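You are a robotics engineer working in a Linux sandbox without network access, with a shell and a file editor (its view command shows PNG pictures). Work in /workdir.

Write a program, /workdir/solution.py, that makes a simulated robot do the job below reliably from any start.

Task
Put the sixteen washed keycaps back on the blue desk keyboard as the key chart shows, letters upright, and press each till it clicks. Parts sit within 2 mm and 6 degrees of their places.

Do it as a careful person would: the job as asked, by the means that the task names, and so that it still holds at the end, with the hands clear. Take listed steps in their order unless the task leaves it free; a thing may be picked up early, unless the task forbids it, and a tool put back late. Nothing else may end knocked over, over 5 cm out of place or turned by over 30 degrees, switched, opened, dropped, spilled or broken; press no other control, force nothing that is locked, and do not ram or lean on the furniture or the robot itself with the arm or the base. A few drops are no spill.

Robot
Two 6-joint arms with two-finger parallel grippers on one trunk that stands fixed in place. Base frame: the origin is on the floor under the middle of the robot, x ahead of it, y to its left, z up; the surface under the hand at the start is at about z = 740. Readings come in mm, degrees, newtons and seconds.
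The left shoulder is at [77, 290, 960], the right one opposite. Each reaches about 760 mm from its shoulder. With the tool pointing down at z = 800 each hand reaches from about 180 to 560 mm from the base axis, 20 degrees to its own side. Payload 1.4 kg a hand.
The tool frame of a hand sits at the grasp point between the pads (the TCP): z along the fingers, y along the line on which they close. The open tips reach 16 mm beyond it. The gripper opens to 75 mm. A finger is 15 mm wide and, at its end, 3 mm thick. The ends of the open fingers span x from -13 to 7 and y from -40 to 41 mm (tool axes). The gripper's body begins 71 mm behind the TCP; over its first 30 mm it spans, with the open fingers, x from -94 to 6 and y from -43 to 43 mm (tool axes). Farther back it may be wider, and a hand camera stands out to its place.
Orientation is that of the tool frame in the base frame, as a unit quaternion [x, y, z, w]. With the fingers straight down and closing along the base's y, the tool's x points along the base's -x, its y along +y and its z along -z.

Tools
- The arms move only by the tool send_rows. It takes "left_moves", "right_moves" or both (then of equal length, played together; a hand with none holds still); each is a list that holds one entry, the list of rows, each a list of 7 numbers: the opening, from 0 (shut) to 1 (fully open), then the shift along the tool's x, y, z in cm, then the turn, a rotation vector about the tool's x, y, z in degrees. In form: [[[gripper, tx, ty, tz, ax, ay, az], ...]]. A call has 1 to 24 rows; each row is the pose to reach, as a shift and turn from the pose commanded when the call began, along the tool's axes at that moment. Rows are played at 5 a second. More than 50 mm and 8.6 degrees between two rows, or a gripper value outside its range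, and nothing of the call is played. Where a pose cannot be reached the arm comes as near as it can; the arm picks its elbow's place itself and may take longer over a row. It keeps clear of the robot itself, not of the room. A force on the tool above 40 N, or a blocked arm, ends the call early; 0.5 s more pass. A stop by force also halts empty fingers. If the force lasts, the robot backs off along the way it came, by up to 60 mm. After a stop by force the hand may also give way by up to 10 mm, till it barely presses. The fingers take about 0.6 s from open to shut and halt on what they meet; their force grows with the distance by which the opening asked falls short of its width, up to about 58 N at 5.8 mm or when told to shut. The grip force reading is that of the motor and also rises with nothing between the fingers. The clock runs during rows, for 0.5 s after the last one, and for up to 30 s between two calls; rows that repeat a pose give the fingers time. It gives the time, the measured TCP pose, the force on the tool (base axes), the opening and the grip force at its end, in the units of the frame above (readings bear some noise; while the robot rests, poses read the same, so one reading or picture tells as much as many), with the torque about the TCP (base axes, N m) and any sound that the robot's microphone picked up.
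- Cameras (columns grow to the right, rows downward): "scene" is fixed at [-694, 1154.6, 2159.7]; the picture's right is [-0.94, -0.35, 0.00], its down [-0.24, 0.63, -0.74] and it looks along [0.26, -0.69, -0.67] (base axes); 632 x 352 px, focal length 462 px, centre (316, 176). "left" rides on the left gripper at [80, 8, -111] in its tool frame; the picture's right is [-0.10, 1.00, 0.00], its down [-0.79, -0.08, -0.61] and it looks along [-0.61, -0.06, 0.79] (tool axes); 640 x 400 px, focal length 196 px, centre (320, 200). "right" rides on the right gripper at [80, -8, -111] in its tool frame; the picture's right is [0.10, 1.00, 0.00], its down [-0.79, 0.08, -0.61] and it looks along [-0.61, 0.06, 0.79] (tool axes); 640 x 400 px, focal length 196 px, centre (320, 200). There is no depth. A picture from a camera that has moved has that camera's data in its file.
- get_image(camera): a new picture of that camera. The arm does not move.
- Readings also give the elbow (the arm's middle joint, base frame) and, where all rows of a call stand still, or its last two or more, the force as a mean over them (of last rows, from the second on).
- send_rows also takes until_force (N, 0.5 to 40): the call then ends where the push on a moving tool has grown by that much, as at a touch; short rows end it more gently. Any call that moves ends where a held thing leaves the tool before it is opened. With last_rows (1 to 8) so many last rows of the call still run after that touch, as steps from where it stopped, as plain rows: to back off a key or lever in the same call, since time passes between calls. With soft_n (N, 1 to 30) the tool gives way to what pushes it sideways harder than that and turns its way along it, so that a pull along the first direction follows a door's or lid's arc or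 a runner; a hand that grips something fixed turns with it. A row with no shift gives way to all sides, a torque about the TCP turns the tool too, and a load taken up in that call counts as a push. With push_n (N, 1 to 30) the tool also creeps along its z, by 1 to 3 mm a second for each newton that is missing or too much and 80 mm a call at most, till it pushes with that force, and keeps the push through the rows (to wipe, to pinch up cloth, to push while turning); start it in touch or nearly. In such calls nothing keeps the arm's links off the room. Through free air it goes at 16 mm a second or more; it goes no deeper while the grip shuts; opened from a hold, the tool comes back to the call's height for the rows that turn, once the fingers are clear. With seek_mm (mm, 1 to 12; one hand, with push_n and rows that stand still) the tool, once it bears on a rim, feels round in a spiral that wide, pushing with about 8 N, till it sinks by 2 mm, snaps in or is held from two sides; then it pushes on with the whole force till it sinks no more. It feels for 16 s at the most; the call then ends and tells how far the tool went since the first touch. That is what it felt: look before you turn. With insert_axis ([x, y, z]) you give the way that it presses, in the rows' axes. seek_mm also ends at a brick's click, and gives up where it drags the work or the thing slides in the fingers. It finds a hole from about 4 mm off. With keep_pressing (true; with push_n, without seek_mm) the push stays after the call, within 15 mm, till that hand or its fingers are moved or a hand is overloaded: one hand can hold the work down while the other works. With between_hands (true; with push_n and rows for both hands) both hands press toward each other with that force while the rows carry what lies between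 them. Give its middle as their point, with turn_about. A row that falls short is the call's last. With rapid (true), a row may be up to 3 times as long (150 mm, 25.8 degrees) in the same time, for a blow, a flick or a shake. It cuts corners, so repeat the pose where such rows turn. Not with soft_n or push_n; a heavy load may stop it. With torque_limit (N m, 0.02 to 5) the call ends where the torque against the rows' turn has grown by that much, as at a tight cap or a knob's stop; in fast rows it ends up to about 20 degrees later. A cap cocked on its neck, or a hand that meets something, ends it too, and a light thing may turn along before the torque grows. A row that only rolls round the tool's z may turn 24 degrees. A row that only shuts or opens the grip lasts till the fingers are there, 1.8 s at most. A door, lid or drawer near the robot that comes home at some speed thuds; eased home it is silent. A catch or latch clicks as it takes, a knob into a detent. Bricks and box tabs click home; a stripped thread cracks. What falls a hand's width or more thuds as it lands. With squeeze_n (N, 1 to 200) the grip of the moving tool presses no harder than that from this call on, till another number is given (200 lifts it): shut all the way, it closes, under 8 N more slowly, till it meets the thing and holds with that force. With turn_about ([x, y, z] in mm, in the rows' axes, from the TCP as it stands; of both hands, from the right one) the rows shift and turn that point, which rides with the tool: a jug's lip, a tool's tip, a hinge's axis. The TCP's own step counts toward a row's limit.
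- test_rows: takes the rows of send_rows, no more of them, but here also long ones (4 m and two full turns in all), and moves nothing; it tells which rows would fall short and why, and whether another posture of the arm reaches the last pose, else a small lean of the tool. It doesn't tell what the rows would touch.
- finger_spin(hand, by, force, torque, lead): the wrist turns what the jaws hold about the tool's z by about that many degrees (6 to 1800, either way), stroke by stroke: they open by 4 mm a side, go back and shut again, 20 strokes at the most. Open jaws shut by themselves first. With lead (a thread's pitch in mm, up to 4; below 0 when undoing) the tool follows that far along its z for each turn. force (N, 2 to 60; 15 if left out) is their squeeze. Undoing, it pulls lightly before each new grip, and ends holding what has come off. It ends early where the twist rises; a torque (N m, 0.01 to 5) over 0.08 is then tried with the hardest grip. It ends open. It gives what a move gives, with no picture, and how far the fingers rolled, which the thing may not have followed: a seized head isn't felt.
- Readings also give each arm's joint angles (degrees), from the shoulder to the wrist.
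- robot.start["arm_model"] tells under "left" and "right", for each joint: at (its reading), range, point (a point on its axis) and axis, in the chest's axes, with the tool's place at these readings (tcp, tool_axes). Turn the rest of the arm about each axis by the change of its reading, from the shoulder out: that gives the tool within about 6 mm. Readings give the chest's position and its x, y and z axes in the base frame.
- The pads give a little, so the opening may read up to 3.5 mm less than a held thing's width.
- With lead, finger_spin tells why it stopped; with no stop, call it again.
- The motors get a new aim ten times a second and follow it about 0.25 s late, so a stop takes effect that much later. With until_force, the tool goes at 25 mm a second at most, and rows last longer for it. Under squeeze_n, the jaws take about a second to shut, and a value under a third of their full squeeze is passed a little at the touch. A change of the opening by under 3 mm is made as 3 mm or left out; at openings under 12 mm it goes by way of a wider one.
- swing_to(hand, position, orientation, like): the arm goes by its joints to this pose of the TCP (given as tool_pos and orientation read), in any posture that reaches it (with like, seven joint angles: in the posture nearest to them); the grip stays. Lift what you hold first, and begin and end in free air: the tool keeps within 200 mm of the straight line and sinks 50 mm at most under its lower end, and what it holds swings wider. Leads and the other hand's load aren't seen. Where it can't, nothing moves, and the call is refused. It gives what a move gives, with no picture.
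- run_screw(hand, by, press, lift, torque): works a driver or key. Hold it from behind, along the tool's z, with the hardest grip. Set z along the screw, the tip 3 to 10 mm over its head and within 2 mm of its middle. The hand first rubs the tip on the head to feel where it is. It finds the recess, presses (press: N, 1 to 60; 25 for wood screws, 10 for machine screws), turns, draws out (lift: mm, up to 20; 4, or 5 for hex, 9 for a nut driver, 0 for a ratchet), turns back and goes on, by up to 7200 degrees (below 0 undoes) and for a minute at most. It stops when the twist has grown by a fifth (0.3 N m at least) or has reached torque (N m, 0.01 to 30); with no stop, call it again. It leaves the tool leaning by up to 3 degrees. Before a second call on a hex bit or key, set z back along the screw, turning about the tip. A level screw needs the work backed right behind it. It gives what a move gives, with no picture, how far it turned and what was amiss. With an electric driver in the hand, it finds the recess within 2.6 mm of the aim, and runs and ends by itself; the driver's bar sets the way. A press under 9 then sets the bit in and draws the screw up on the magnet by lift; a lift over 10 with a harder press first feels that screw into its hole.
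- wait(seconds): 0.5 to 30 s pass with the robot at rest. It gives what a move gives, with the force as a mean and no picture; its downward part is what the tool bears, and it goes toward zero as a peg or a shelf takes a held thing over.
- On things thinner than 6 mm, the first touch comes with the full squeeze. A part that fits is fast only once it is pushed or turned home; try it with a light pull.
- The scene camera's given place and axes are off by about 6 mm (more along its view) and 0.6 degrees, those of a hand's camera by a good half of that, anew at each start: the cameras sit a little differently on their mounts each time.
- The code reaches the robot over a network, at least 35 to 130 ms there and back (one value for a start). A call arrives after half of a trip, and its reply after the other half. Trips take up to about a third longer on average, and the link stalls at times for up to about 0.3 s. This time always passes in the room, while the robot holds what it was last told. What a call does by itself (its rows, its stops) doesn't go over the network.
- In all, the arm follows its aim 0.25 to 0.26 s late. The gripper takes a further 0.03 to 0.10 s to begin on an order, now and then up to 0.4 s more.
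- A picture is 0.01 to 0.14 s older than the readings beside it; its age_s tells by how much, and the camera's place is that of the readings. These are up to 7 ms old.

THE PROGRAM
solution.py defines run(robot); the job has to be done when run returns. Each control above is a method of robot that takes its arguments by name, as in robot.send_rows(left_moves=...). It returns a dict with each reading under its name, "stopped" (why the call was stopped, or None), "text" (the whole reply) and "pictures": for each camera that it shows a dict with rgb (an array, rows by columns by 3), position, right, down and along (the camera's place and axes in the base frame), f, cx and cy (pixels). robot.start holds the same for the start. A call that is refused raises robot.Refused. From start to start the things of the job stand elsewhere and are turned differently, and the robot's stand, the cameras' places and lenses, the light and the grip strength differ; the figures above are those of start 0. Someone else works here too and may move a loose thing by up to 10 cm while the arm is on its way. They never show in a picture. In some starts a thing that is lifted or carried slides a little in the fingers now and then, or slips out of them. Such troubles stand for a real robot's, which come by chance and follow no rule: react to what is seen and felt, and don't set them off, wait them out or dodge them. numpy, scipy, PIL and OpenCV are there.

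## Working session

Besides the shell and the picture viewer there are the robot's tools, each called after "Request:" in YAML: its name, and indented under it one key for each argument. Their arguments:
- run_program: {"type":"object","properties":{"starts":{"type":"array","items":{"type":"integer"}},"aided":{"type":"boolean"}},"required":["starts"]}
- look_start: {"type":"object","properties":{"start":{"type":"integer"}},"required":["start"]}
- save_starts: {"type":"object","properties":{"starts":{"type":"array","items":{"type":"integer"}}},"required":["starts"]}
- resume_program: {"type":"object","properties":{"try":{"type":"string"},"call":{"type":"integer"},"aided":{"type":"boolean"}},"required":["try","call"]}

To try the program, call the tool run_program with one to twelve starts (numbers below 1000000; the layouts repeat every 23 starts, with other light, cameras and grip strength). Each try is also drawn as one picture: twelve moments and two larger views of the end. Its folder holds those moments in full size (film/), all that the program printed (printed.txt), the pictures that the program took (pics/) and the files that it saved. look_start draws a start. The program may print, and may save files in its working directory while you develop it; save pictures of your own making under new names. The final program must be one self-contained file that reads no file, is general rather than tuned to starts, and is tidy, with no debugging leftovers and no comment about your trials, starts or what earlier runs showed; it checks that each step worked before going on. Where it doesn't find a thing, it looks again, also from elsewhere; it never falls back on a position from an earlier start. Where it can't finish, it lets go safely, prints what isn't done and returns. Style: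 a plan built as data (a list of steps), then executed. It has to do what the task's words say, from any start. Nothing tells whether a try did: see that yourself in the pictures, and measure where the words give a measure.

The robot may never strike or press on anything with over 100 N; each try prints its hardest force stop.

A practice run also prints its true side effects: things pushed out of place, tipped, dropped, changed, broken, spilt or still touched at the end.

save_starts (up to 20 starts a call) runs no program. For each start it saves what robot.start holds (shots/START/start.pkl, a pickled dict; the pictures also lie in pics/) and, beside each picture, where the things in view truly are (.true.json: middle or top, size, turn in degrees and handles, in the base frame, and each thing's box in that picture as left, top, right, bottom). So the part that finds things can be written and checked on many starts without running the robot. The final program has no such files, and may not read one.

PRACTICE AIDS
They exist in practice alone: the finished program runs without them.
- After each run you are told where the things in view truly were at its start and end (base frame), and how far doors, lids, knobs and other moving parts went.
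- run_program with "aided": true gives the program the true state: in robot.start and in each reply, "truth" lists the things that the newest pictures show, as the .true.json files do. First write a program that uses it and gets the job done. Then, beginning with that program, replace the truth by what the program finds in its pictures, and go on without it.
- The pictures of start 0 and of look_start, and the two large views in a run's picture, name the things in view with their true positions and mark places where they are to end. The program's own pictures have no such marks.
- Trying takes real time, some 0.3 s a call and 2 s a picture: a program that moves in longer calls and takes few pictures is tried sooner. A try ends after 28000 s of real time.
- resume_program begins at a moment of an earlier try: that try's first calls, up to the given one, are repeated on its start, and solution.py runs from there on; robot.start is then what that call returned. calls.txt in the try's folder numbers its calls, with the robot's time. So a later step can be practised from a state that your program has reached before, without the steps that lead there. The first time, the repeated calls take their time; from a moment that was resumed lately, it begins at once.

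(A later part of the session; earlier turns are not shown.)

View /workdir/v/a.png

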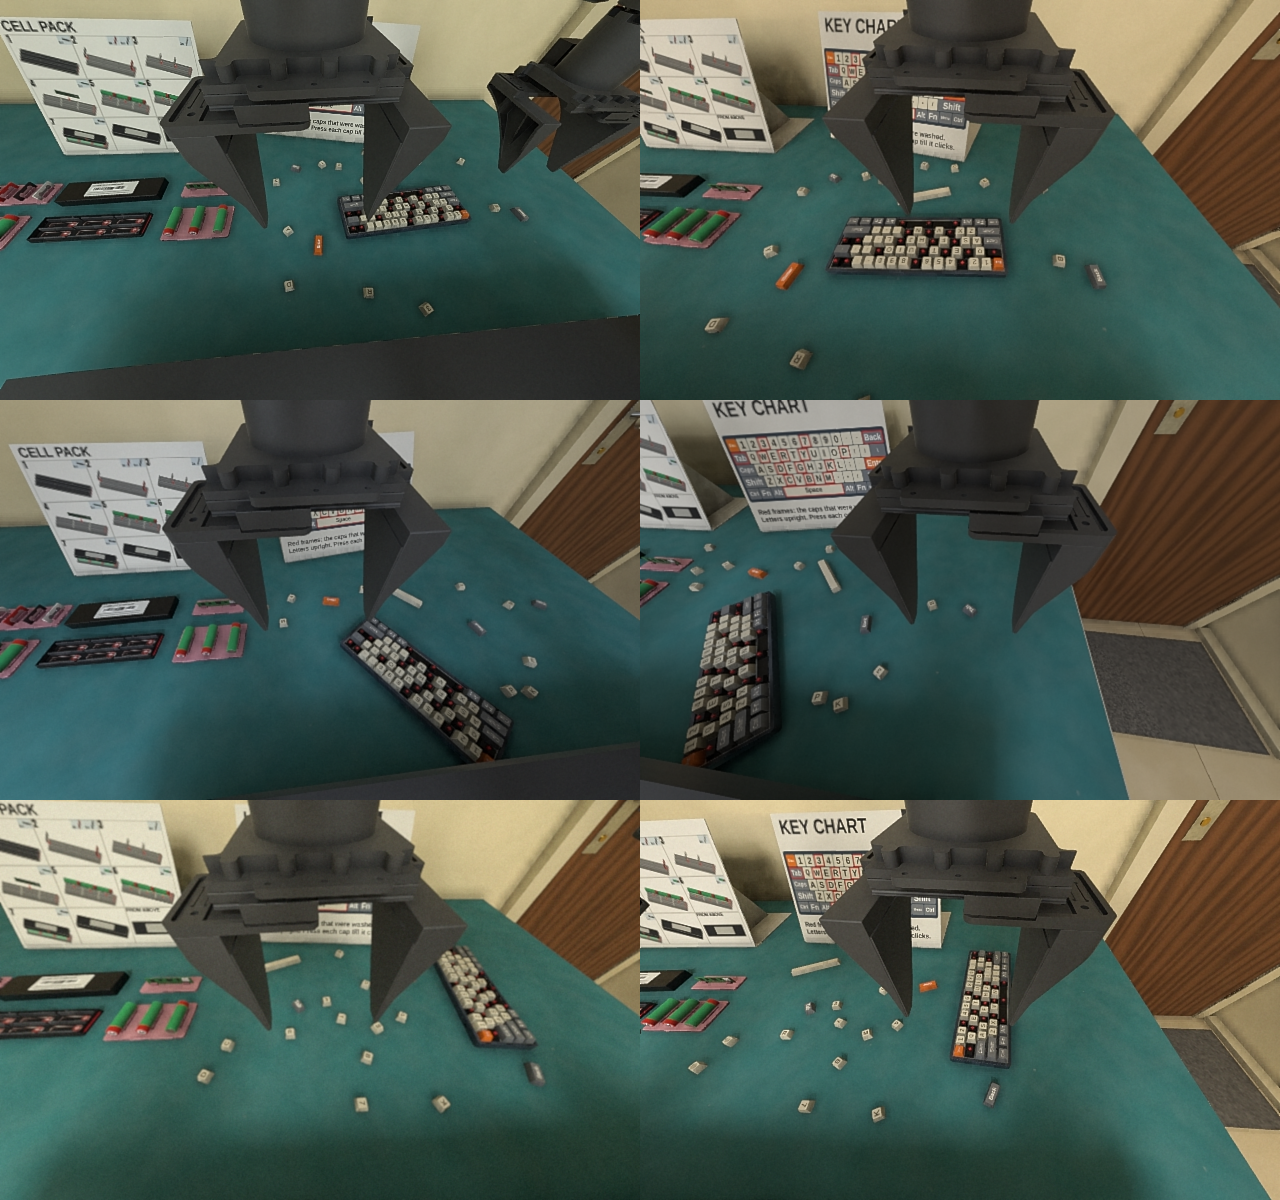

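View /workdir/v/b.png

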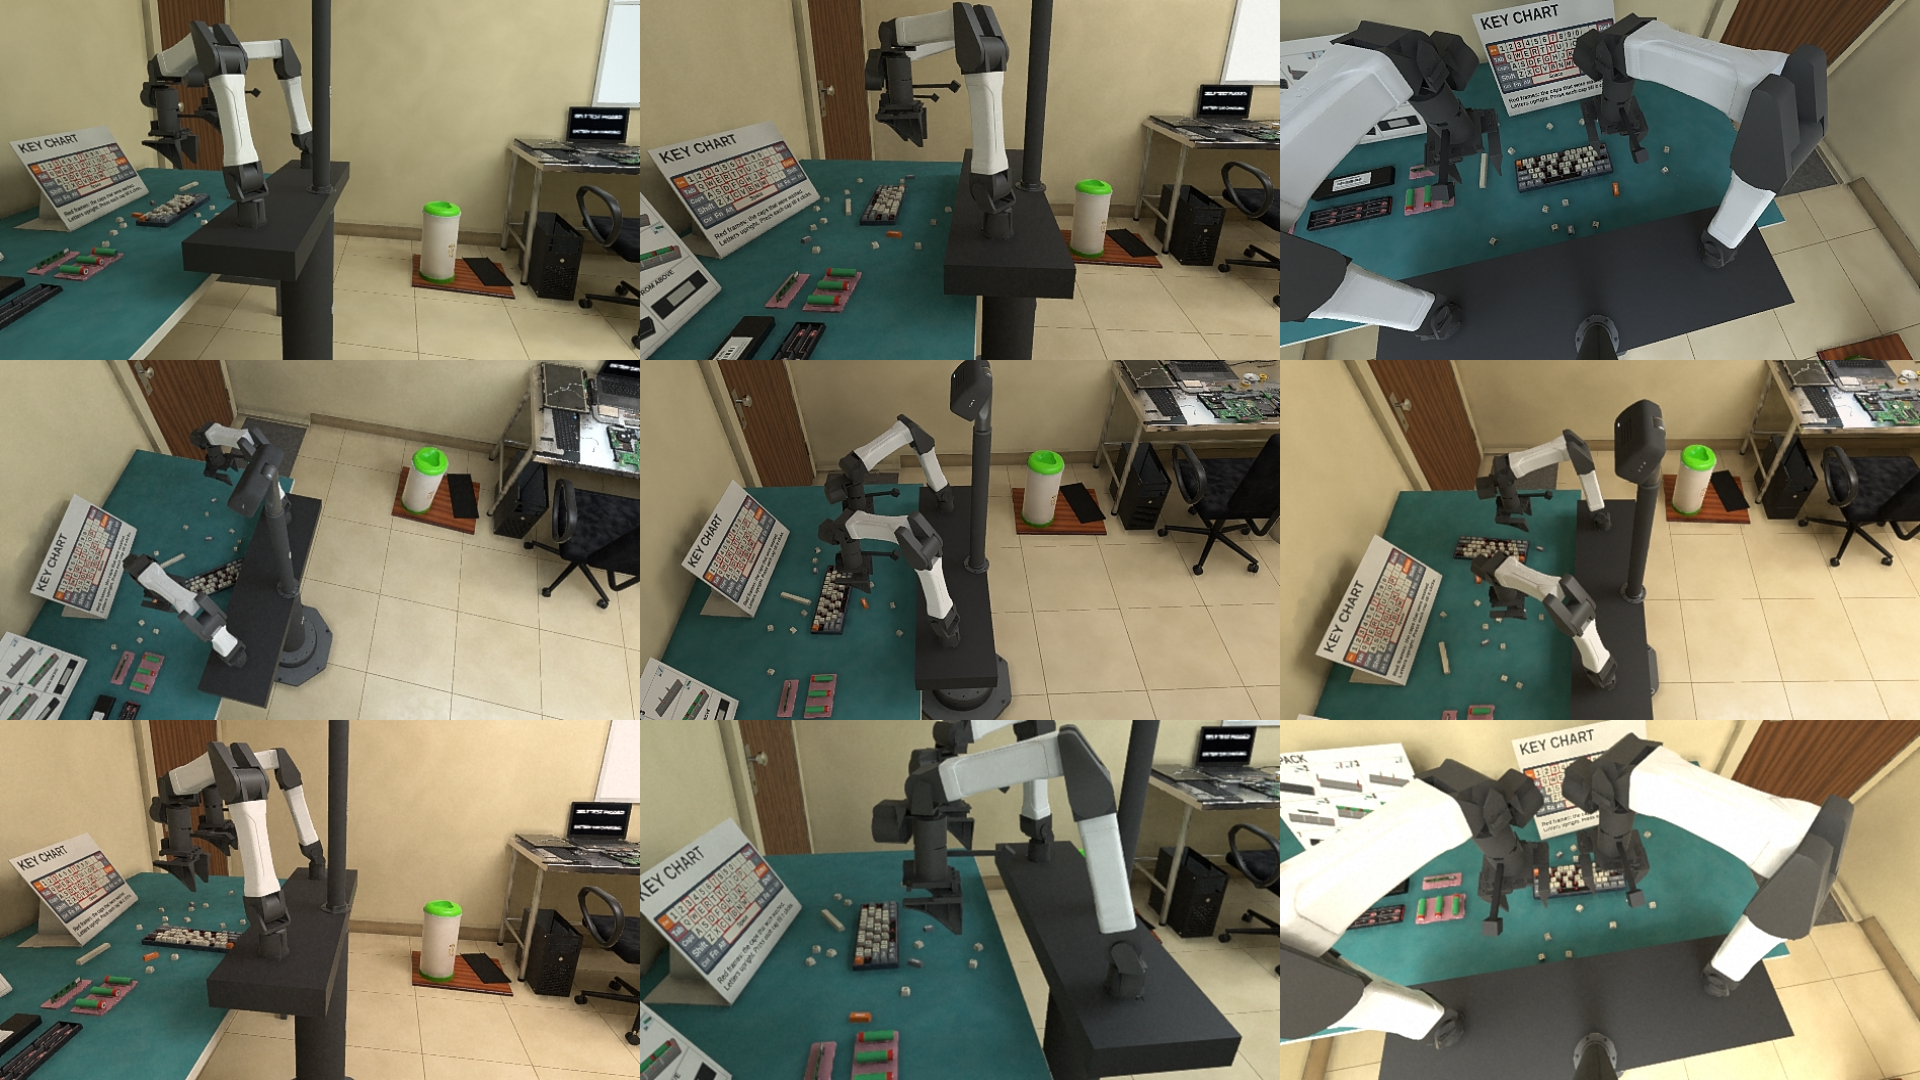

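```bash
cd /workdir; mkdir -p dev; cat > dev/base0.py <<'E'
import numpy as np, cv2, time, pickle, os
from scipy.spatial.transform import Rotation as Rot

DOWN = np.diag([-1.0, 1.0, -1.0])
def rz(a): return Rot.from_euler('z', a, degrees=True).as_matrix()
def ry(a): return Rot.from_euler('y', a, degrees=True).as_matrix()
def rx(a): return Rot.from_euler('x', a, degrees=True).as_matrix()
LOG = []
def log(tag, r):
    LOG.append((tag, r))
def dump():
    pickle.dump(LOG, open('log.pkl', 'wb'))

class Hand:
    def __init__(s, robot, side):
        s.robot, s.side = robot, side
        s.read(robot.start)
        s.cp, s.cR = s.p.copy(), s.R.copy()
        s.g = 1.0
    def read(s, r):
        s.r = r
        s.p = np.array(r[s.side + '_tool_pos'], float)
        s.R = Rot.from_quat(r[s.side + '_orientation']).as_matrix()
    def go(s, p, R=None, g=None, step=40, turn=8, hold=0, **kw):
        R = s.cR if R is None else R
        p = np.array(p, float)
        if g is not None: s.g = g
        while True:
            d = s.cR.T @ (p - s.cp); w = Rot.from_matrix(s.cR.T @ R).as_rotvec(degrees=True)
            n = max(1, int(np.ceil(max(np.linalg.norm(d) / step, np.linalg.norm(w) / turn))))
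            m = min(n, 24 - hold)
            rows = [[s.g, *(d * i / n / 10), *(w * i / n)] for i in range(1, m + 1)]
            rows += [rows[-1]] * hold
            r = s.robot.send_rows(**{s.side + '_moves': [[[float(v) for v in row] for row in rows]]}, **kw)
            s.cp = s.cp + s.cR @ (d * m / n); s.cR = s.cR @ Rot.from_rotvec(w * m / n, degrees=True).as_matrix()
            s.read(r)
            if m == n or r['stopped']: return r
    def show(s, tag=''):
        r = s.r
        print(tag, 't', r['time'], 'cmd', s.cp.round(1), 'err', (s.p - s.cp).round(1), 'rot', Rot.from_matrix(s.R @ s.cR.T).as_rotvec(degrees=True).round(2), 'F', r[s.side + '_contact_force'], 'open', r[s.side + '_opening'], r[s.side + '_grip_force'], 'q', r[s.side + '_joint angles'], r['stopped'])
    def look(s, tag=''):
        r = s.robot.get_image(camera=s.side)
        log(tag, r)
        return r
E
cat dev/base0.py > solution.py; cat >> solution.py <<'E'
def run(robot):
    print(os.getcwd(), os.listdir('.'))
    print(robot.start.keys()); print(robot.start.get('truth'))
    L = Hand(robot, 'left'); R = Hand(robot, 'right')
    t=time.time()
    r = R.go([300,-380,980]); print(time.time()-t, r.keys(), r['text'], list(r['pictures'].keys()) if 'pictures' in r else None)
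    for p in ([420,60,900],[440,60,850],[440,60,810],[440,20,800],[330,60,820],[320,60,780],[300,20,780]):
        t=time.time()
        r = L.go(p, DOWN); L.show()
        t1=time.time()
        r = L.look(); print(t1-t, time.time()-t1)
    print(r.keys(), r['text'])
    for g in (0.5,0.3,0.15,0):
        L.go([300,20,800], g=g, hold=3); L.show(); L.look()
    dump()
E
```

```text
(no output)
```

Request:
run_program:
  starts: [3]
  aided: true

```text
start 3: the program ran to its end; ended at 17 s after 23 calls; force stops 0; side effects: none; picture: runs/004_start3/film.png
truly, at the start (base frame, mm): blue desk keyboard middle [417.0, 1.0, 753.0], turned -90.0 degrees; three keycap middle [217.0, -55.0, 745.0], turned -117.0 degrees; seven keycap middle [585.0, 22.0, 745.0], turned 131.0 degrees; back keycap middle [582.0, -154.0, 745.0], turned 110.0 degrees; tab keycap middle [217.0, 17.0, 745.0], turned 179.0 degrees; letter w keycap middle [336.0, -309.0, 745.0], turned 26.0 degrees; letter r keycap middle [301.0, 18.0, 745.0], turned 87.0 degrees; letter y keycap middle [234.0, 60.0, 745.0], turned -81.0 degrees; letter p keycap middle [407.0, -339.0, 745.0], turned -21.0 degrees; letter d keycap middle [295.0, 77.0, 745.0], turned 153.0 degrees; letter g keycap middle [448.0, -239.0, 745.0], turned 78.0 degrees; letter k keycap middle [579.0, -90.0, 745.0], turned -53.0 degrees; enter keycap middle [309.0, -140.0, 745.0], turned 173.0 degrees; letter c keycap middle [234.0, 233.0, 745.0], turned -130.0 degrees; letter b keycap middle [516.0, 158.0, 745.0], turned 131.0 degrees; letter m keycap middle [637.0, 200.0, 745.0], turned -65.0 degrees
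truly, at the end (base frame, mm): blue desk keyboard middle [417.0, 1.0, 753.0], turned -90.0 degrees; three keycap middle [217.0, -55.0, 745.0], turned -117.0 degrees; seven keycap middle [585.0, 22.0, 745.0], turned 131.0 degrees; back keycap middle [582.0, -154.0, 745.0], turned 110.0 degrees; tab keycap middle [217.0, 17.0, 745.0], turned 179.0 degrees; letter w keycap middle [336.0, -309.0, 745.0], turned 26.0 degrees; letter r keycap middle [301.0, 18.0, 745.0], turned 87.0 degrees; letter y keycap middle [234.0, 60.0, 745.0], turned -81.0 degrees; letter p keycap middle [407.0, -339.0, 745.0], turned -21.0 degrees; letter d keycap middle [295.0, 77.0, 745.0], turned 153.0 degrees; letter g keycap middle [448.0, -239.0, 745.0], turned 78.0 degrees; letter k keycap middle [579.0, -90.0, 745.0], turned -53.0 degrees; enter keycap middle [309.0, -140.0, 745.0], turned 173.0 degrees; letter c keycap middle [234.0, 233.0, 745.0], turned -130.0 degrees; letter b keycap middle [516.0, 158.0, 745.0], turned 131.0 degrees; letter m keycap middle [637.0, 200.0, 745.0], turned -65.0 degrees
 979.4]
right_orientation: [0.001, 1.0, -0.003, 0.019]
right_contact_force: [0.2, 0.9, 0.4]
right_torque: [-0.13, 0.02, -0.07]
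right_opening: 74.9
right_grip_force: 0.0
right_joint angles: [-15.9, 2.8, 0.0, 101.5, 73.4, 89.8, -15.7]
right_elbow: [92.0, -308.9, 1224.1]
right joints allow a turn about the tool's z of: [140.0, -100.0]
chest position: [0.1, 0.1, 960.1]
chest axes: [[1.0, 0.0, 0.0], [0.0, 1.0, 0.0], [0.0, 0.0, 1.0]]
head pan, tilt: [-13.4, 65.2] []
 t 3.6 cmd [420.  60. 900.] err [-0.4  4.1  5.1] rot [-0.92 -0.34 -0.23] F [-7.8, 5.0, -2.2] open 74.9 0.1 q [30.1, 46.7, 0.0, 56.0, 76.5, 89.4, 29.9] None
0.8348441123962402 0.6554512977600098
 t 4.7 cmd [440.  60. 850.] err [-5.6  0.2  5.6] rot [-0.34  0.34 -0.  ] F [-5.7, 3.2, 0.1] open 74.9 0.0 q [29.6, 53.2, 0.0, 55.7, 71.2, 89.5, 29.6] None
0.5952446460723877 0.5272128582000732
 t 5.5 cmd [440.  60. 810.] err [-1.8 -1.4 11.2] rot [-0.92 -0.57  0.11] F [1.1, -0.2, 2.3] open 74.9 0.1 q [29.6, 54.7, 0.0, 60.7, 63.7, 89.5, 29.6] None
0.4321770668029785 0.520470380783081
 t 6.6 cmd [440.  20. 800.] err [-0.7  0.   7.9] rot [-1.15 -0.57 -0.23] F [-8.9, 6.1, 0.4] open 74.9 0.1 q [33.3, 62.1, 0.0, 49.6, 67.2, 89.4, 33.1] None
0.5114526748657227 0.44487714767456055
 t 7.9 cmd [330.  60. 820.] err [ 0.1  1.3 -4.2] rot [-0.11  0.92 -0.23] F [6.8, -4.5, -1.1] open 74.9 0.0 q [37.0, 35.9, 0.0, 96.0, 48.9, 89.4, 36.8] None
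0.621802806854248 0.4407076835632324
 t 9.0 cmd [320.  60. 780.] err [ 2.9 -2.8  7.5] rot [-1.15 -0.46 -0.23] F [-0.1, 0.4, 1.8] open 74.9 0.0 q [38.1, 37.1, 0.0, 101.1, 40.8, 89.4, 38.0] None
0.525383472442627 0.4527435302734375
 t 10.1 cmd [300.  20. 780.] err [-1.3  0.3  4.8] rot [-1.03 -0.11 -0.23] F [-1.8, 2.3, -0.2] open 74.9 0.1 q [44.4, 38.7, 0.0, 99.0, 41.5, 89.4, 44.2] None
0.5143163204193115 0.42747950553894043
dict_keys(['stopped', 'text', 'taken', 'truth', 'pictures']) taken
 t 11.5 cmd [300.  20. 800.] err [-6.7  4.4 -9.1] rot [0.57 1.38 0.11] F [0.4, 0.2, -1.9] open 38.2 0.1 q [44.5, 38.6, 0.0, 97.9, 44.9, 89.4, 44.7] None
 t 13.0 cmd [300.  20. 800.] err [-5.3  3.5 -7.5] rot [0.57 1.26 0.11] F [0.3, 0.1, -3.1] open 23.0 0.1 q [44.6, 38.6, 0.0, 97.4, 45.3, 89.6, 44.7] None
 t 14.9 cmd [300.  20. 800.] err [-4.6  3.  -5.7] rot [0.34 1.15 0.11] F [1.5, -0.3, -0.8] open 11.2 0.1 q [44.6, 38.3, 0.0, 97.4, 45.3, 89.5, 44.6] None
 t 16.6 cmd [300.  20. 800.] err [-4.8  3.2 -5.5] rot [0.34 1.15 0.11] F [0.6, 1.1, -1.9] open 0.0 46.6 q [44.6, 38.3, 0.0, 97.4, 45.4, 89.5, 44.7] None
```

```bash
cd /workdir; ls -R runs/004_start3 | head -70; head -c 5000 runs/004_start3/printed.txt; cat runs/004_start3/calls.txt | head -30
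```

```text
runs/004_start3:
calls.txt
film
film.png
log.pkl
pics
printed.txt
solution.py

runs/004_start3/film:
00_0s.png
01_0s.png
02_6s.png
03_6s.png
04_6s.png
05_12s.png
06_12s.png
07_17s.png
08_17s.png
09_17s.png
10_17s.png
11_17s.png

runs/004_start3/pics:
000_left.json
000_left.png
000_right.json
000_right.png
000_scene.json
000_scene.png
003_left.json
003_left.png
005_left.json
005_left.png
008_left.json
008_left.png
010_left.json
010_left.png
012_left.json
012_left.png
014_left.json
014_left.png
016_left.json
016_left.png
019_left.json
019_left.png
021_left.json
021_left.png
023_left.json
023_left.png
026_left.json
026_left.png
/workdir/runs/004_start3 ['.link', 'solution.py', 'printed.txt', 'pics']
dict_keys(['stopped', 'text', 'time', 'left_tool_pos', 'left_orientation', 'left_contact_force', 'left_torque', 'left_opening', 'left_grip_force', 'left_joint angles', 'left_elbow', 'right_tool_pos', 'right_orientation', 'right_contact_force', 'right_torque', 'right_opening', 'right_grip_force', 'right_joint angles', 'right_elbow', 'chest position', 'chest axes', 'head pan, tilt', 'truth', 'pictures', 'arm_model'])
[{'name': 'blue desk keyboard', 'centre': [417.0, 1.0, 753.0], 'size': [298.0, 108.0, 26.0], 'yaw': -90.0, 'tilt': 0, 'foot_top_z': [740.0, 766.0]}, {'name': 'three keycap', 'centre': [217.0, -55.0, 745.0], 'size': [18.0, 18.0, 11.0], 'yaw': -117.0, 'tilt': 0, 'foot_top_z': [740.0, 751.0]}, {'name': 'seven keycap', 'centre': [585.0, 22.0, 745.0], 'size': [18.0, 18.0, 11.0], 'yaw': 131.0, 'tilt': 0, 'foot_top_z': [740.0, 751.0]}, {'name': 'back keycap', 'centre': [582.0, -154.0, 745.0], 'size': [37.0, 18.0, 11.0], 'yaw': 110.0, 'tilt': 0, 'foot_top_z': [740.0, 751.0]}, {'name': 'tab keycap', 'centre': [217.0, 17.0, 745.0], 'size': [28.0, 18.0, 11.0], 'yaw':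 179.0, 'tilt': 0, 'foot_top_z': [740.0, 751.0]}, {'name': 'letter w keycap', 'centre': [336.0, -309.0, 745.0], 'size': [18.0, 18.0, 11.0], 'yaw': 26.0, 'tilt': 0, 'foot_top_z': [740.0, 751.0]}, {'name': 'letter r keycap', 'centre': [301.0, 18.0, 745.0], 'size': [18.0, 18.0, 11.0], 'yaw': 87.0, 'tilt': 0, 'foot_top_z': [740.0, 751.0]}, {'name': 'letter y keycap', 'centre': [234.0, 60.0, 745.0], 'size': [18.0, 18.0, 11.0], 'yaw': -81.0, 'tilt': 0, 'foot_top_z': [740.0, 751.0]}, {'name': 'letter p keycap', 'centre': [407.0, -339.0, 745.0], 'size': [18.0, 18.0, 11.0], 'yaw': -21.0, 'tilt': 0, 'foot_top_z': [740.0, 751.0]}, {'name': 'letter d keycap', 'centre': [295.0, 77.0, 745.0], 'size': [18.0, 18.0, 11.0], 'yaw': 153.0, 'tilt': 0, 'foot_top_z': [740.0, 751.0]}, {'name': 'letter g keycap', 'centre': [448.0, -239.0, 745.0], 'size': [18.0, 18.0, 11.0], 'yaw': 78.0, 'tilt': 0, 'foot_top_z': [740.0, 751.0]}, {'name': 'letter k keycap', 'centre': [579.0, -90.0, 745.0], 'size': [18.0, 18.0, 11.0], 'yaw': -53.0, 'tilt': 0, 'foot_top_z': [740.0, 751.0]}, {'name': 'enter keycap', 'centre': [309.0, -140.0, 745.0], 'size': [42.0, 18.0, 11.0], 'yaw': 173.0, 'tilt': 0, 'foot_top_z': [740.0, 751.0]}, {'name': 'letter c keycap', 'centre': [234.0, 233.0, 745.0], 'size': [18.0, 18.0, 11.0], 'yaw': -130.0, 'tilt': 0, 'foot_top_z': [740.0, 751.0]}, {'name': 'letter b keycap', 'centre': [516.0, 158.0, 745.0], 'size': [18.0, 18.0, 11.0], 'yaw': 131.0, 'tilt': 0, 'foot_top_z': [740.0, 751.0]}, {'name': 'letter m keycap', 'centre': [637.0, 200.0, 745.0], 'size': [18.0, 18.0, 11.0], 'yaw': -65.0, 'tilt': 0, 'foot_top_z': [740.0, 751.0]}]
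1.06657075881958 dict_keys(['stopped', 'text', 'time', 'left_tool_pos', 'left_orientation', 'left_contact_force', 'left_torque', 'left_opening', 'left_grip_force', 'left_joint angles', 'left_elbow', 'right_tool_pos', 'right_orientation', 'right_contact_force', 'right_torque', 'right_opening', 'right_grip_force', 'right_joint angles', 'right_elbow', "right joints allow a turn about the tool's z of", 'chest position', 'chest axes', 'head pan, tilt', 'truth', 'pictures']) time: 2.0
left_tool_pos: [292.5, 159.1, 1013.0]
left_orientation: [0.0, 1.0, -0.008, 0.001]
left_contact_force: [0.4, -0.6, 0.3]
left_torque: [0.03, -0.01, 0.01]
left_opening: 74.9
left_grip_force: 0.1
left_joint angles: [26.6, 8.3, 0.0, 88.2, 83.0, 89.2, 26.5]
left_elbow: [111.8, 274.1, 1221.0]
right_tool_pos: [299.7, -380.2, 979.4]
right_orientation: [0.001, 1.0, -0.003, 0.019]
right_contact_force: [0.2, 0.9, 0.4]
right_torque: [-0.13, 0.02, -0.07]
right_opening: 74.9
right_grip_force: 0.0
right_joint angles: [-15.9, 2.8, 0.0, 101.5, 73.4, 89.8, -15.7]
right_elbow: [92.0, -308.9, 1224.1]
right joints allow a turn about the tool's z of: [140.0, -100.0]
chest position: [0.1, 0.1, 960.1]
chest axes: [[1.0, 0.0, 0.0], [0.0, 1.0, 0.0], [0.0, 0.0, 1.0]]
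head pan, tilt: [-13.4, 65.2] []
 t 3.6 cmd [420.  60. 900.] err [-0.4  4.1  5.1] rot [-0.92 -0.34 -0.23] F [-7.8, 5.0, -2.2] open 74.9 0.1 q [30.1, 46.7, 0.0, 56.0, 76.5, 89.4, 29.9] None
0.8348441123962402 0.6554512977600098
 t 4.7 cmd [440.  60. 850.] err [-5.6  0.2  5.6] rot [-0.34  0.34 -0.  ] F [-5.7, 3.2, 0.1] open 74.9 0.0 q [29.6, 53.2, 0.0, 55.7, 71.2, 89.5, 29.6] None
0.5952446460723877 0.5272128582000732
 t 5.5 cmd [440.  60. 810.] err [-1.8 -1.4 11.2] rot [-0.92 -0.57  0.11] F [1.1, -0.2, 2.3] open 74.9 0.1 q [29.6, 54.7, 0.0, 60.7, 63.7, 89.5, 29.6] None
0.4321770668029785 0.520470380783081
 t 6.6 cmd [440.  20. 800.] err [-0.7  0.   7.9] rot [-1.15 -0.57 -0.23] F [-8.9, 6.1, 0.4] open 74.9 0.1 q [33.3, 62.1, 0.0, 49.6, 67.2, 89.4, 33.1] None
0.5114526748657227 0.44487714767456055
 t 7.9 cmd [330.  60. 820.] err [ 0.1  1.3 -4.2] rot [-0.11  0.92 -0.23] F [6.8, -4.5, -1.1] open 74.9 0.0 q [37.0, 35.9, 0.0, 96.0, 48.9, 89.4, 36.8] None
0.621801 2.0 s send_rows
2 3.6 s send_rows
3 3.7 s get_image
4 4.7 s send_rows
5 4.7 s get_image
6 5.5 s send_rows
7 5.6 s get_image
8 6.6 s send_rows
9 6.7 s get_image
10 7.9 s send_rows
11 8.0 s get_image
12 9.0 s send_rows
13 9.1 s get_image
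14 10.1 s send_rows
15 10.1 s get_image
16 11.5 s send_rows
17 11.6 s get_image
18 13.0 s send_rows
19 13.1 s get_image
20 14.9 s send_rows
21 15.0 s get_image
22 16.6 s send_rows
23 16.6 s get_image
```

View /workdir/runs/004_start3/film.png

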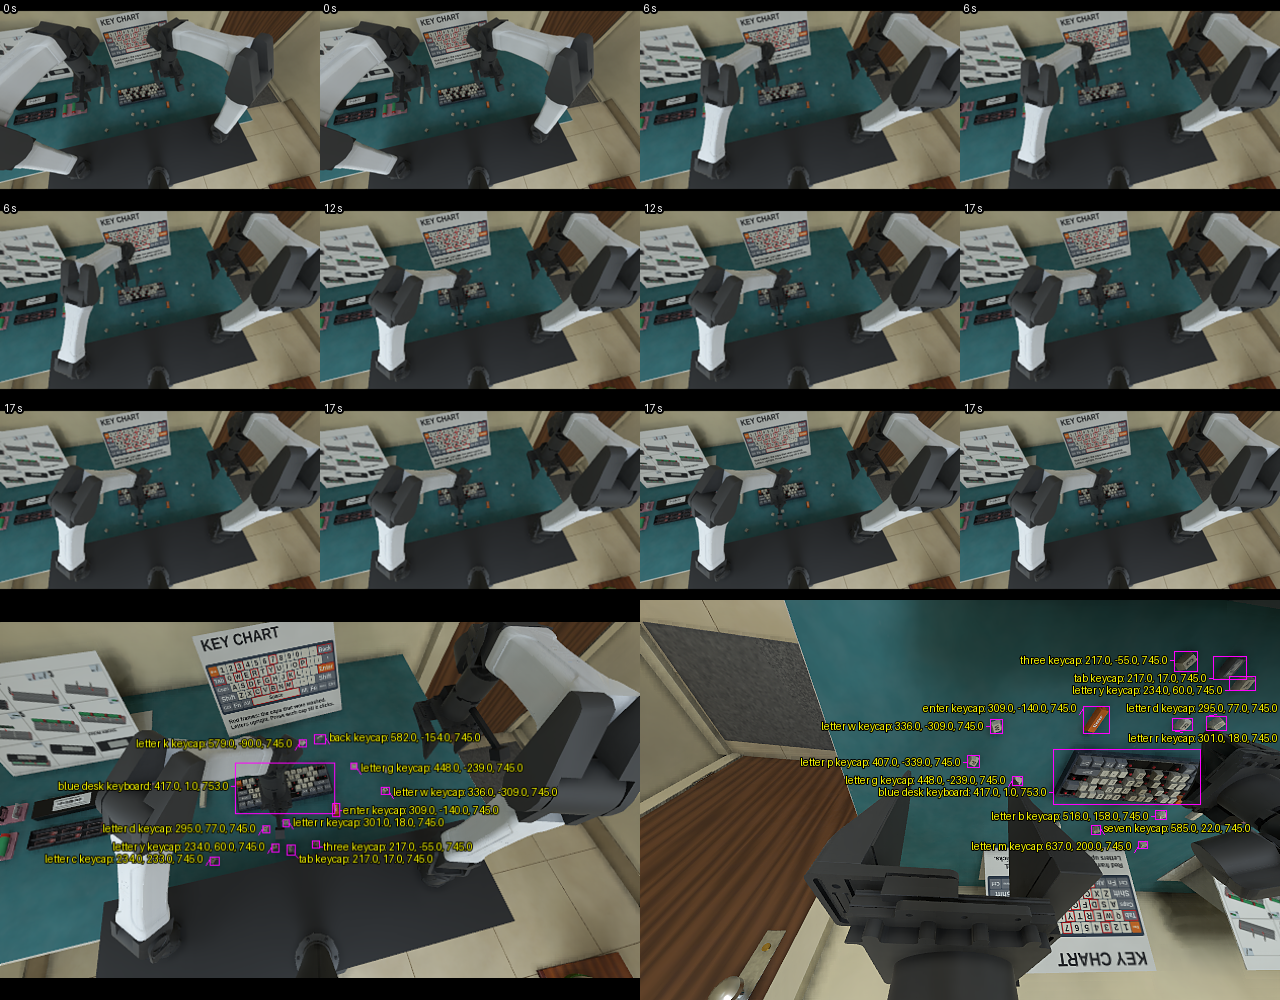

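```bash
cd /workdir; python3 - <<'E'
import cv2,numpy as np
def L(n): return cv2.imread(f'runs/004_start3/pics/{n:03d}_left.png')[::-1,::-1]
cv2.imwrite('v/a.png',np.vstack([np.hstack([L(a),L(b)]) for a,b in ((3,5),(8,16),(21,26))]))
cv2.imwrite('v/b.png',cv2.resize(L(10)[100:400,60:580],None,fx=3,fy=3,interpolation=cv2.INTER_CUBIC))
cv2.imwrite('v/c.png',cv2.resize(L(16)[100:400,60:580],None,fx=3,fy=3,interpolation=cv2.INTER_CUBIC))
E
```

```text
(no output)
```

View /workdir/v/a.png

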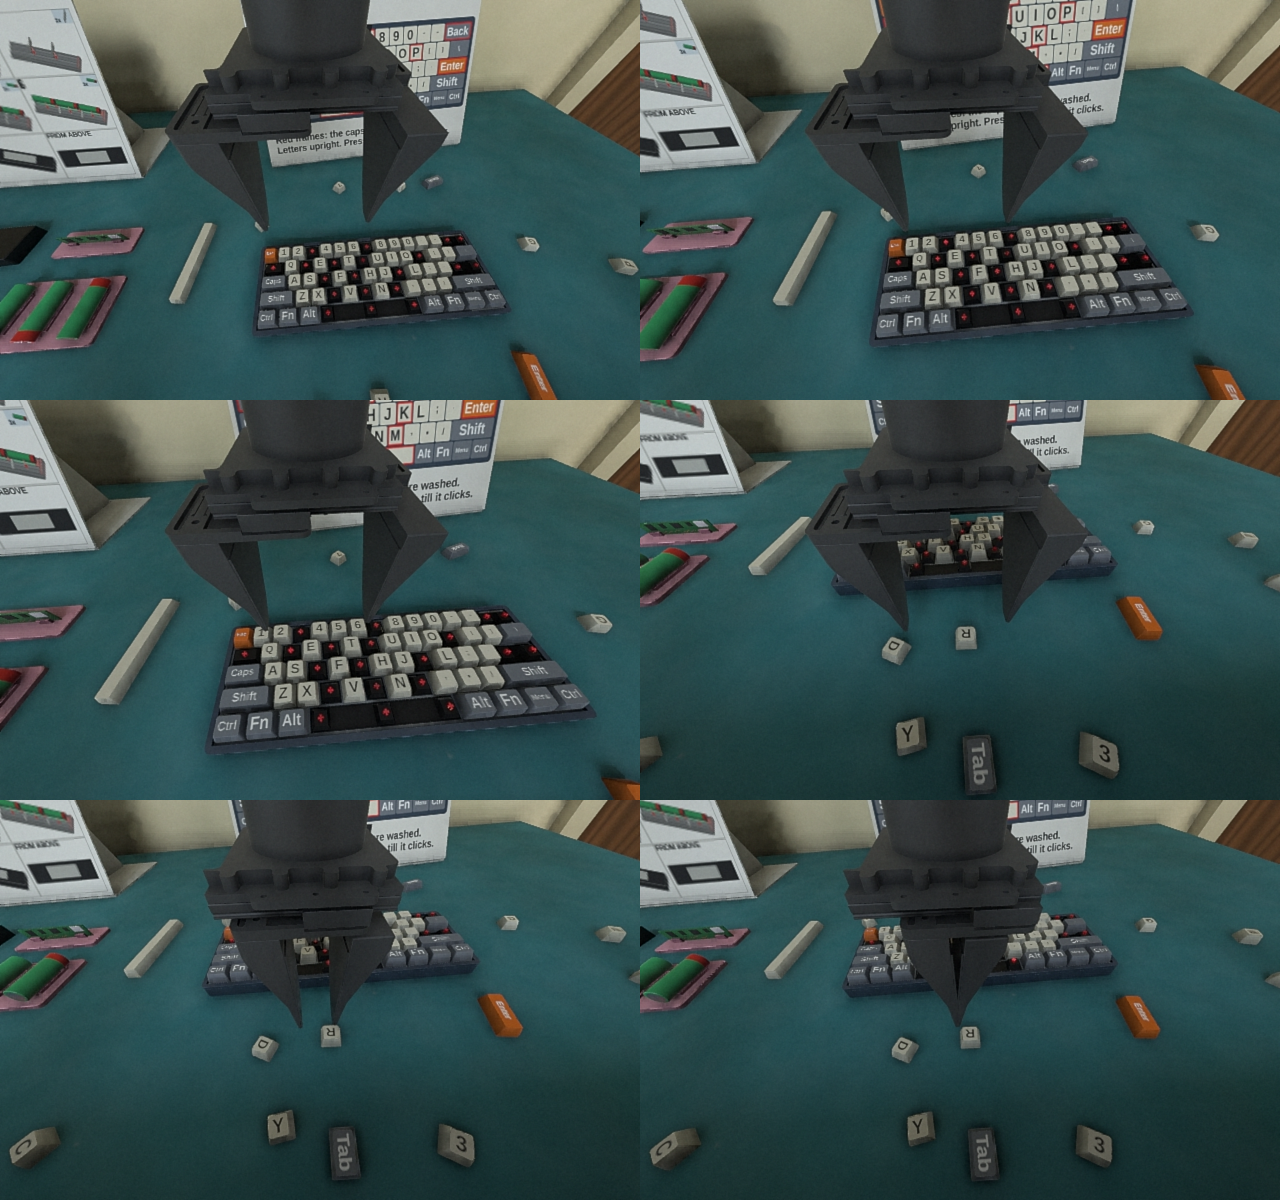

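View /workdir/v/b.png

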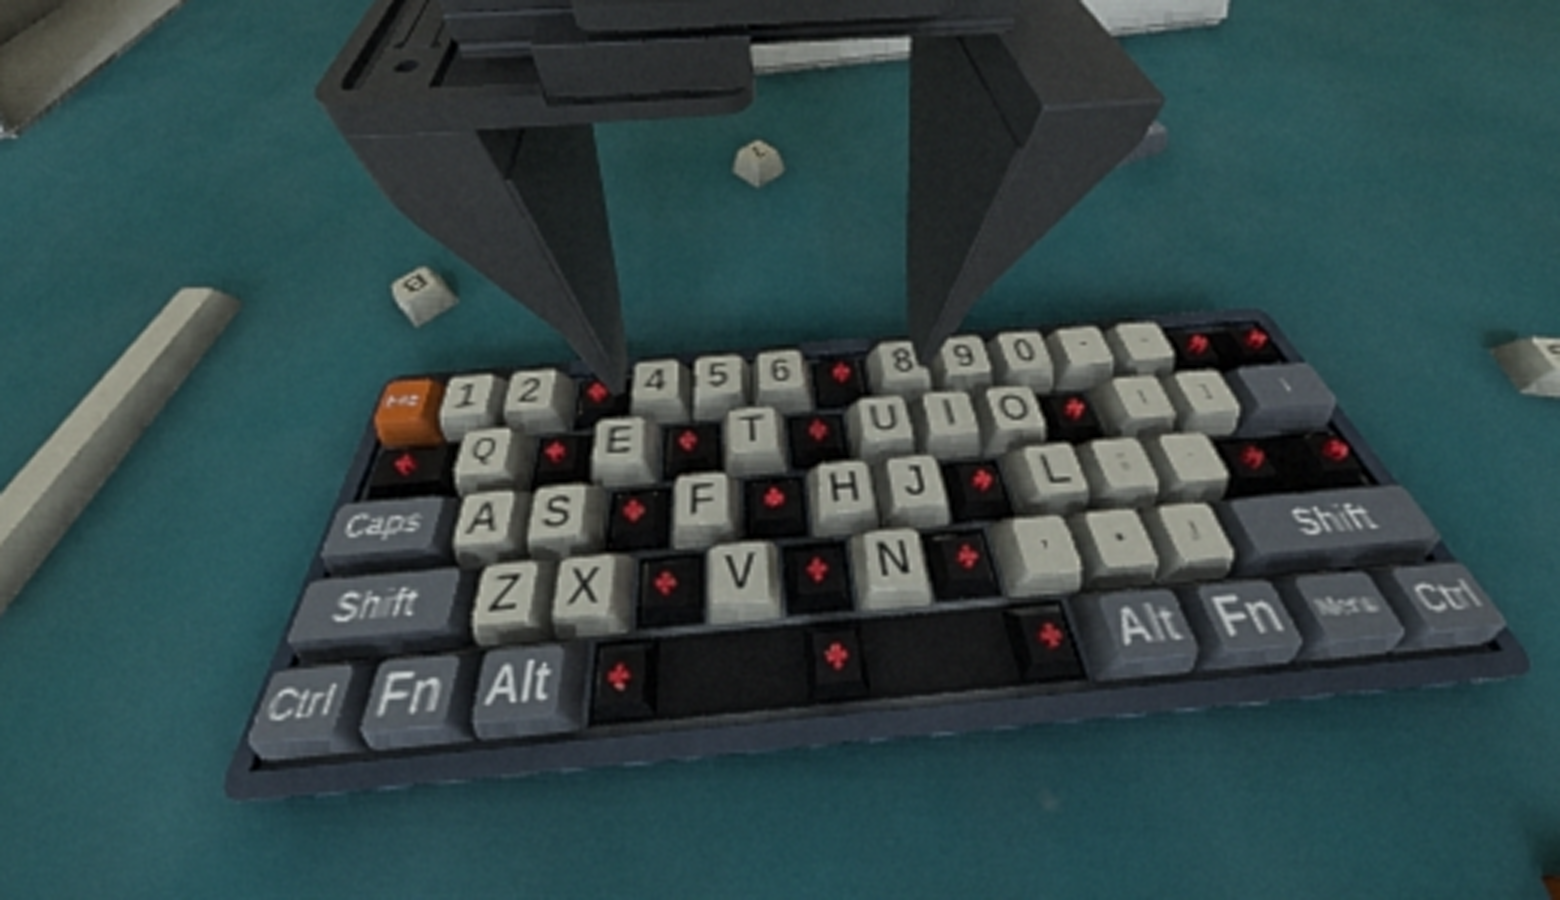

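View /workdir/v/c.png

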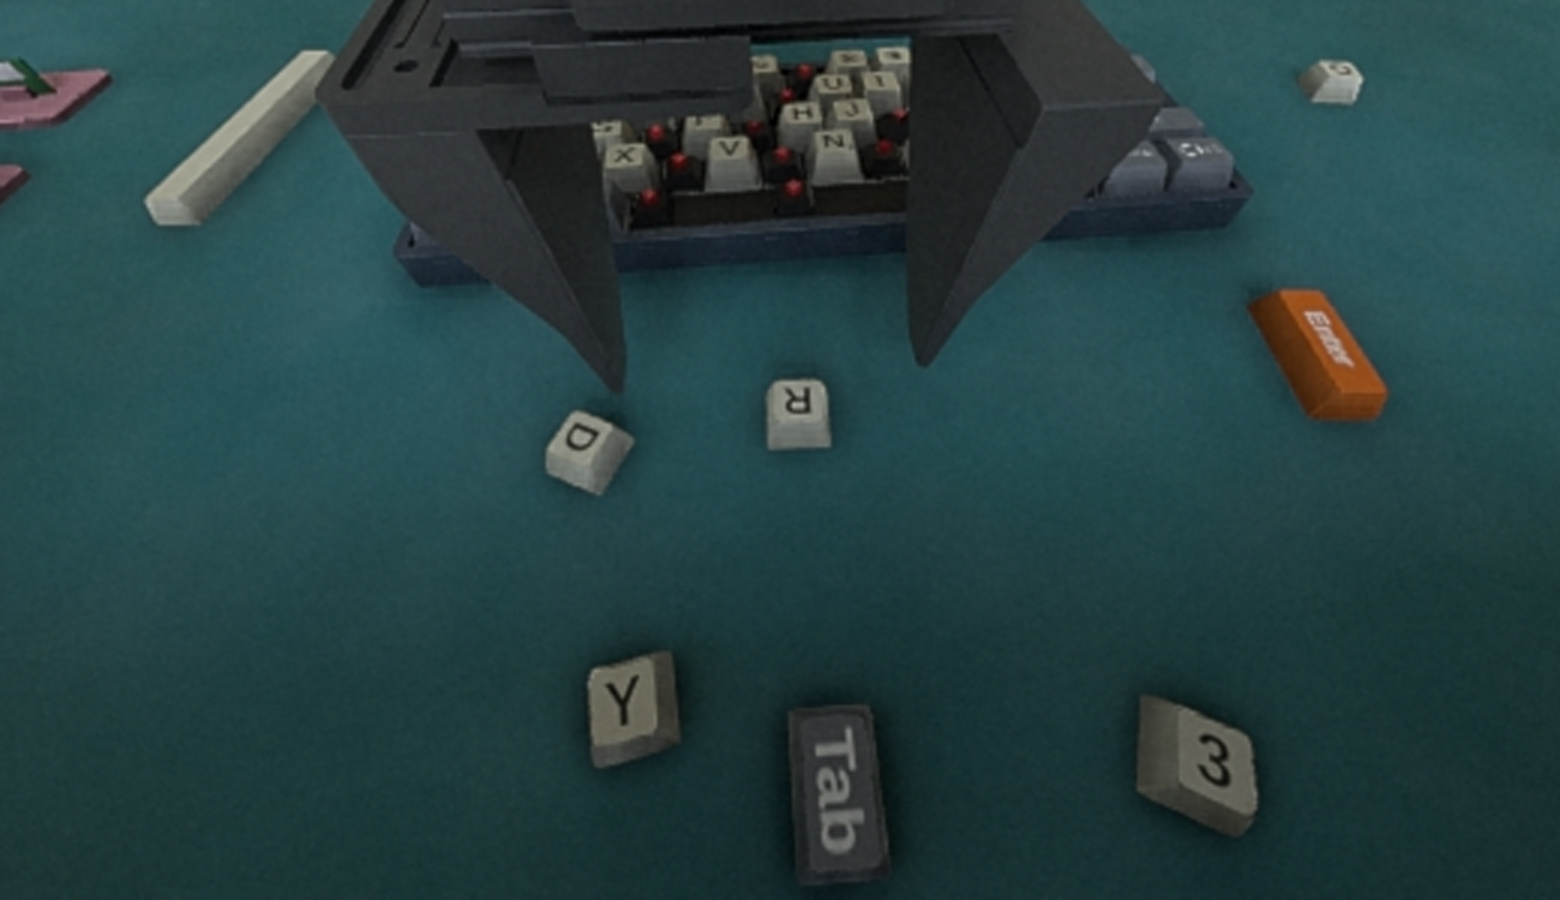

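```bash
cd /workdir; python3 - <<'E'
import pickle,numpy as np
from scipy.spatial.transform import Rotation as Rot
np.set_printoptions(precision=2,suppress=True,linewidth=150)
def fk(m,q):
    T=np.eye(4); out=[]
    for j in range(7):
        a=np.array(m['axis'][j]); p=np.array(m['point'][j])
        out.append((T[:3,:3]@p+T[:3,3],T[:3,:3]@a))
        if not a.any(): continue
        R=Rot.from_rotvec(a/np.linalg.norm(a)*np.radians(q[j]-m['at'][j])).as_matrix()
        M=np.eye(4); M[:3,:3]=R; M[:3,3]=p-R@p
        T=T@M
    return T[:3,:3]@m['tcp']+T[:3,3], T[:3,:3]@np.array(m['tool_axes']).T, out
for s in (0,1,3,7):
  d=pickle.load(open(f'shots/{s}/start.pkl','rb'))
  for side in ('left','right'):
    m=d['arm_model'][side]
    p,R,o=fk(m,[0,0,0,90,90,90,0])
    print(s,side,p,R.ravel()); print(np.array([np.r_[a,b] for a,b in o])) if s<2 else 0
d=pickle.load(open(f'shots/3/start.pkl','rb')); m=d['arm_model']['left']
for q,p in (([30.1, 46.7, 0.0, 56.0, 76.5, 89.4, 29.9],[419.6,64.1,905.1]),([44.4, 38.7, 0.0, 99.0, 41.5, 89.4, 44.2],[298.7,20.3,784.8]),([33.3, 62.1, 0.0, 49.6, 67.2, 89.4, 33.1],[439.3,20,807.9])):
    print(fk(m,q)[0]+[0,0,960]-p)
E
```

```text
0 left [280.99 299.92  83.76] [-1.  0.  0.  0.  1. -0. -0. -0. -1.]
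[[ 60.   300.   -40.9    0.     0.    -1.  ]
 [ 79.97 300.     0.     0.     1.     0.  ]
 [ 79.97 300.     0.     0.     0.     0.  ]
 [ 79.95 299.99 264.03   0.     1.    -0.  ]
 [325.03 299.97 324.06   0.     1.    -0.  ]
 [364.43 300.   250.03   1.    -0.     0.  ]
 [324.97 299.97 214.75  -0.     0.     1.  ]]
0 right [ 280.97 -299.99   83.73] [-1.  0. -0.  0.  1.  0.  0.  0. -1.]
[[  60.   -300.    -40.9     0.      0.      1.  ]
 [  80.   -299.95    0.      0.      1.      0.  ]
 [  80.   -299.95    0.      0.      0.      0.  ]
 [  79.93 -299.98  263.96    0.      1.     -0.  ]
 [ 324.97 -299.98  323.96    0.      1.     -0.  ]
 [ 364.46 -300.02  250.01   -1.     -0.      0.  ]
 [ 325.01 -299.99  214.66   -0.      0.     -1.  ]]
1 left [280.95 299.92  83.72] [-1.  0. -0. -0.  1. -0.  0. -0. -1.]
[[ 60.   300.   -40.9    0.     0.    -1.  ]
 [ 79.96 299.96   0.     0.     1.     0.  ]
 [ 79.96 299.96   0.     0.     0.     0.  ]
 [ 80.   300.   263.99   0.     1.    -0.  ]
 [325.04 299.95 324.03   0.     1.    -0.  ]
 [364.49 300.01 249.93   1.    -0.    -0.  ]
 [324.99 299.94 214.72   0.     0.     1.  ]]
1 right [ 280.99 -300.     83.7 ] [-1. -0. -0. -0.  1. -0.  0. -0. -1.]
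[[  60.   -300.    -40.9     0.      0.      1.  ]
 [  80.03 -299.97    0.     -0.      1.      0.  ]
 [  80.03 -299.97    0.      0.      0.      0.  ]
 [  80.   -299.94  264.03   -0.      1.      0.  ]
 [ 325.02 -299.99  324.02   -0.      1.      0.  ]
 [ 364.52 -300.    250.03   -1.      0.      0.  ]
 [ 325.01 -300.05  214.71   -0.     -0.     -1.  ]]
3 left [280.93 299.96  83.69] [-1.  0.  0.  0.  1. -0. -0. -0. -1.]
3 right [ 281.04 -299.99   83.73] [-1.  0. -0.  0.  1.  0.  0.  0. -1.]
7 left [281.   300.04  83.73] [-1. -0.  0. -0.  1.  0. -0.  0. -1.]
7 right [ 281.06 -300.04   83.68] [-1.  0. -0.  0.  1. -0.  0. -0. -1.]
[ 0.08 -0.01  0.1 ]
[0.19 0.34 0.04]
[ 0.07 -0.08  0.15]
```

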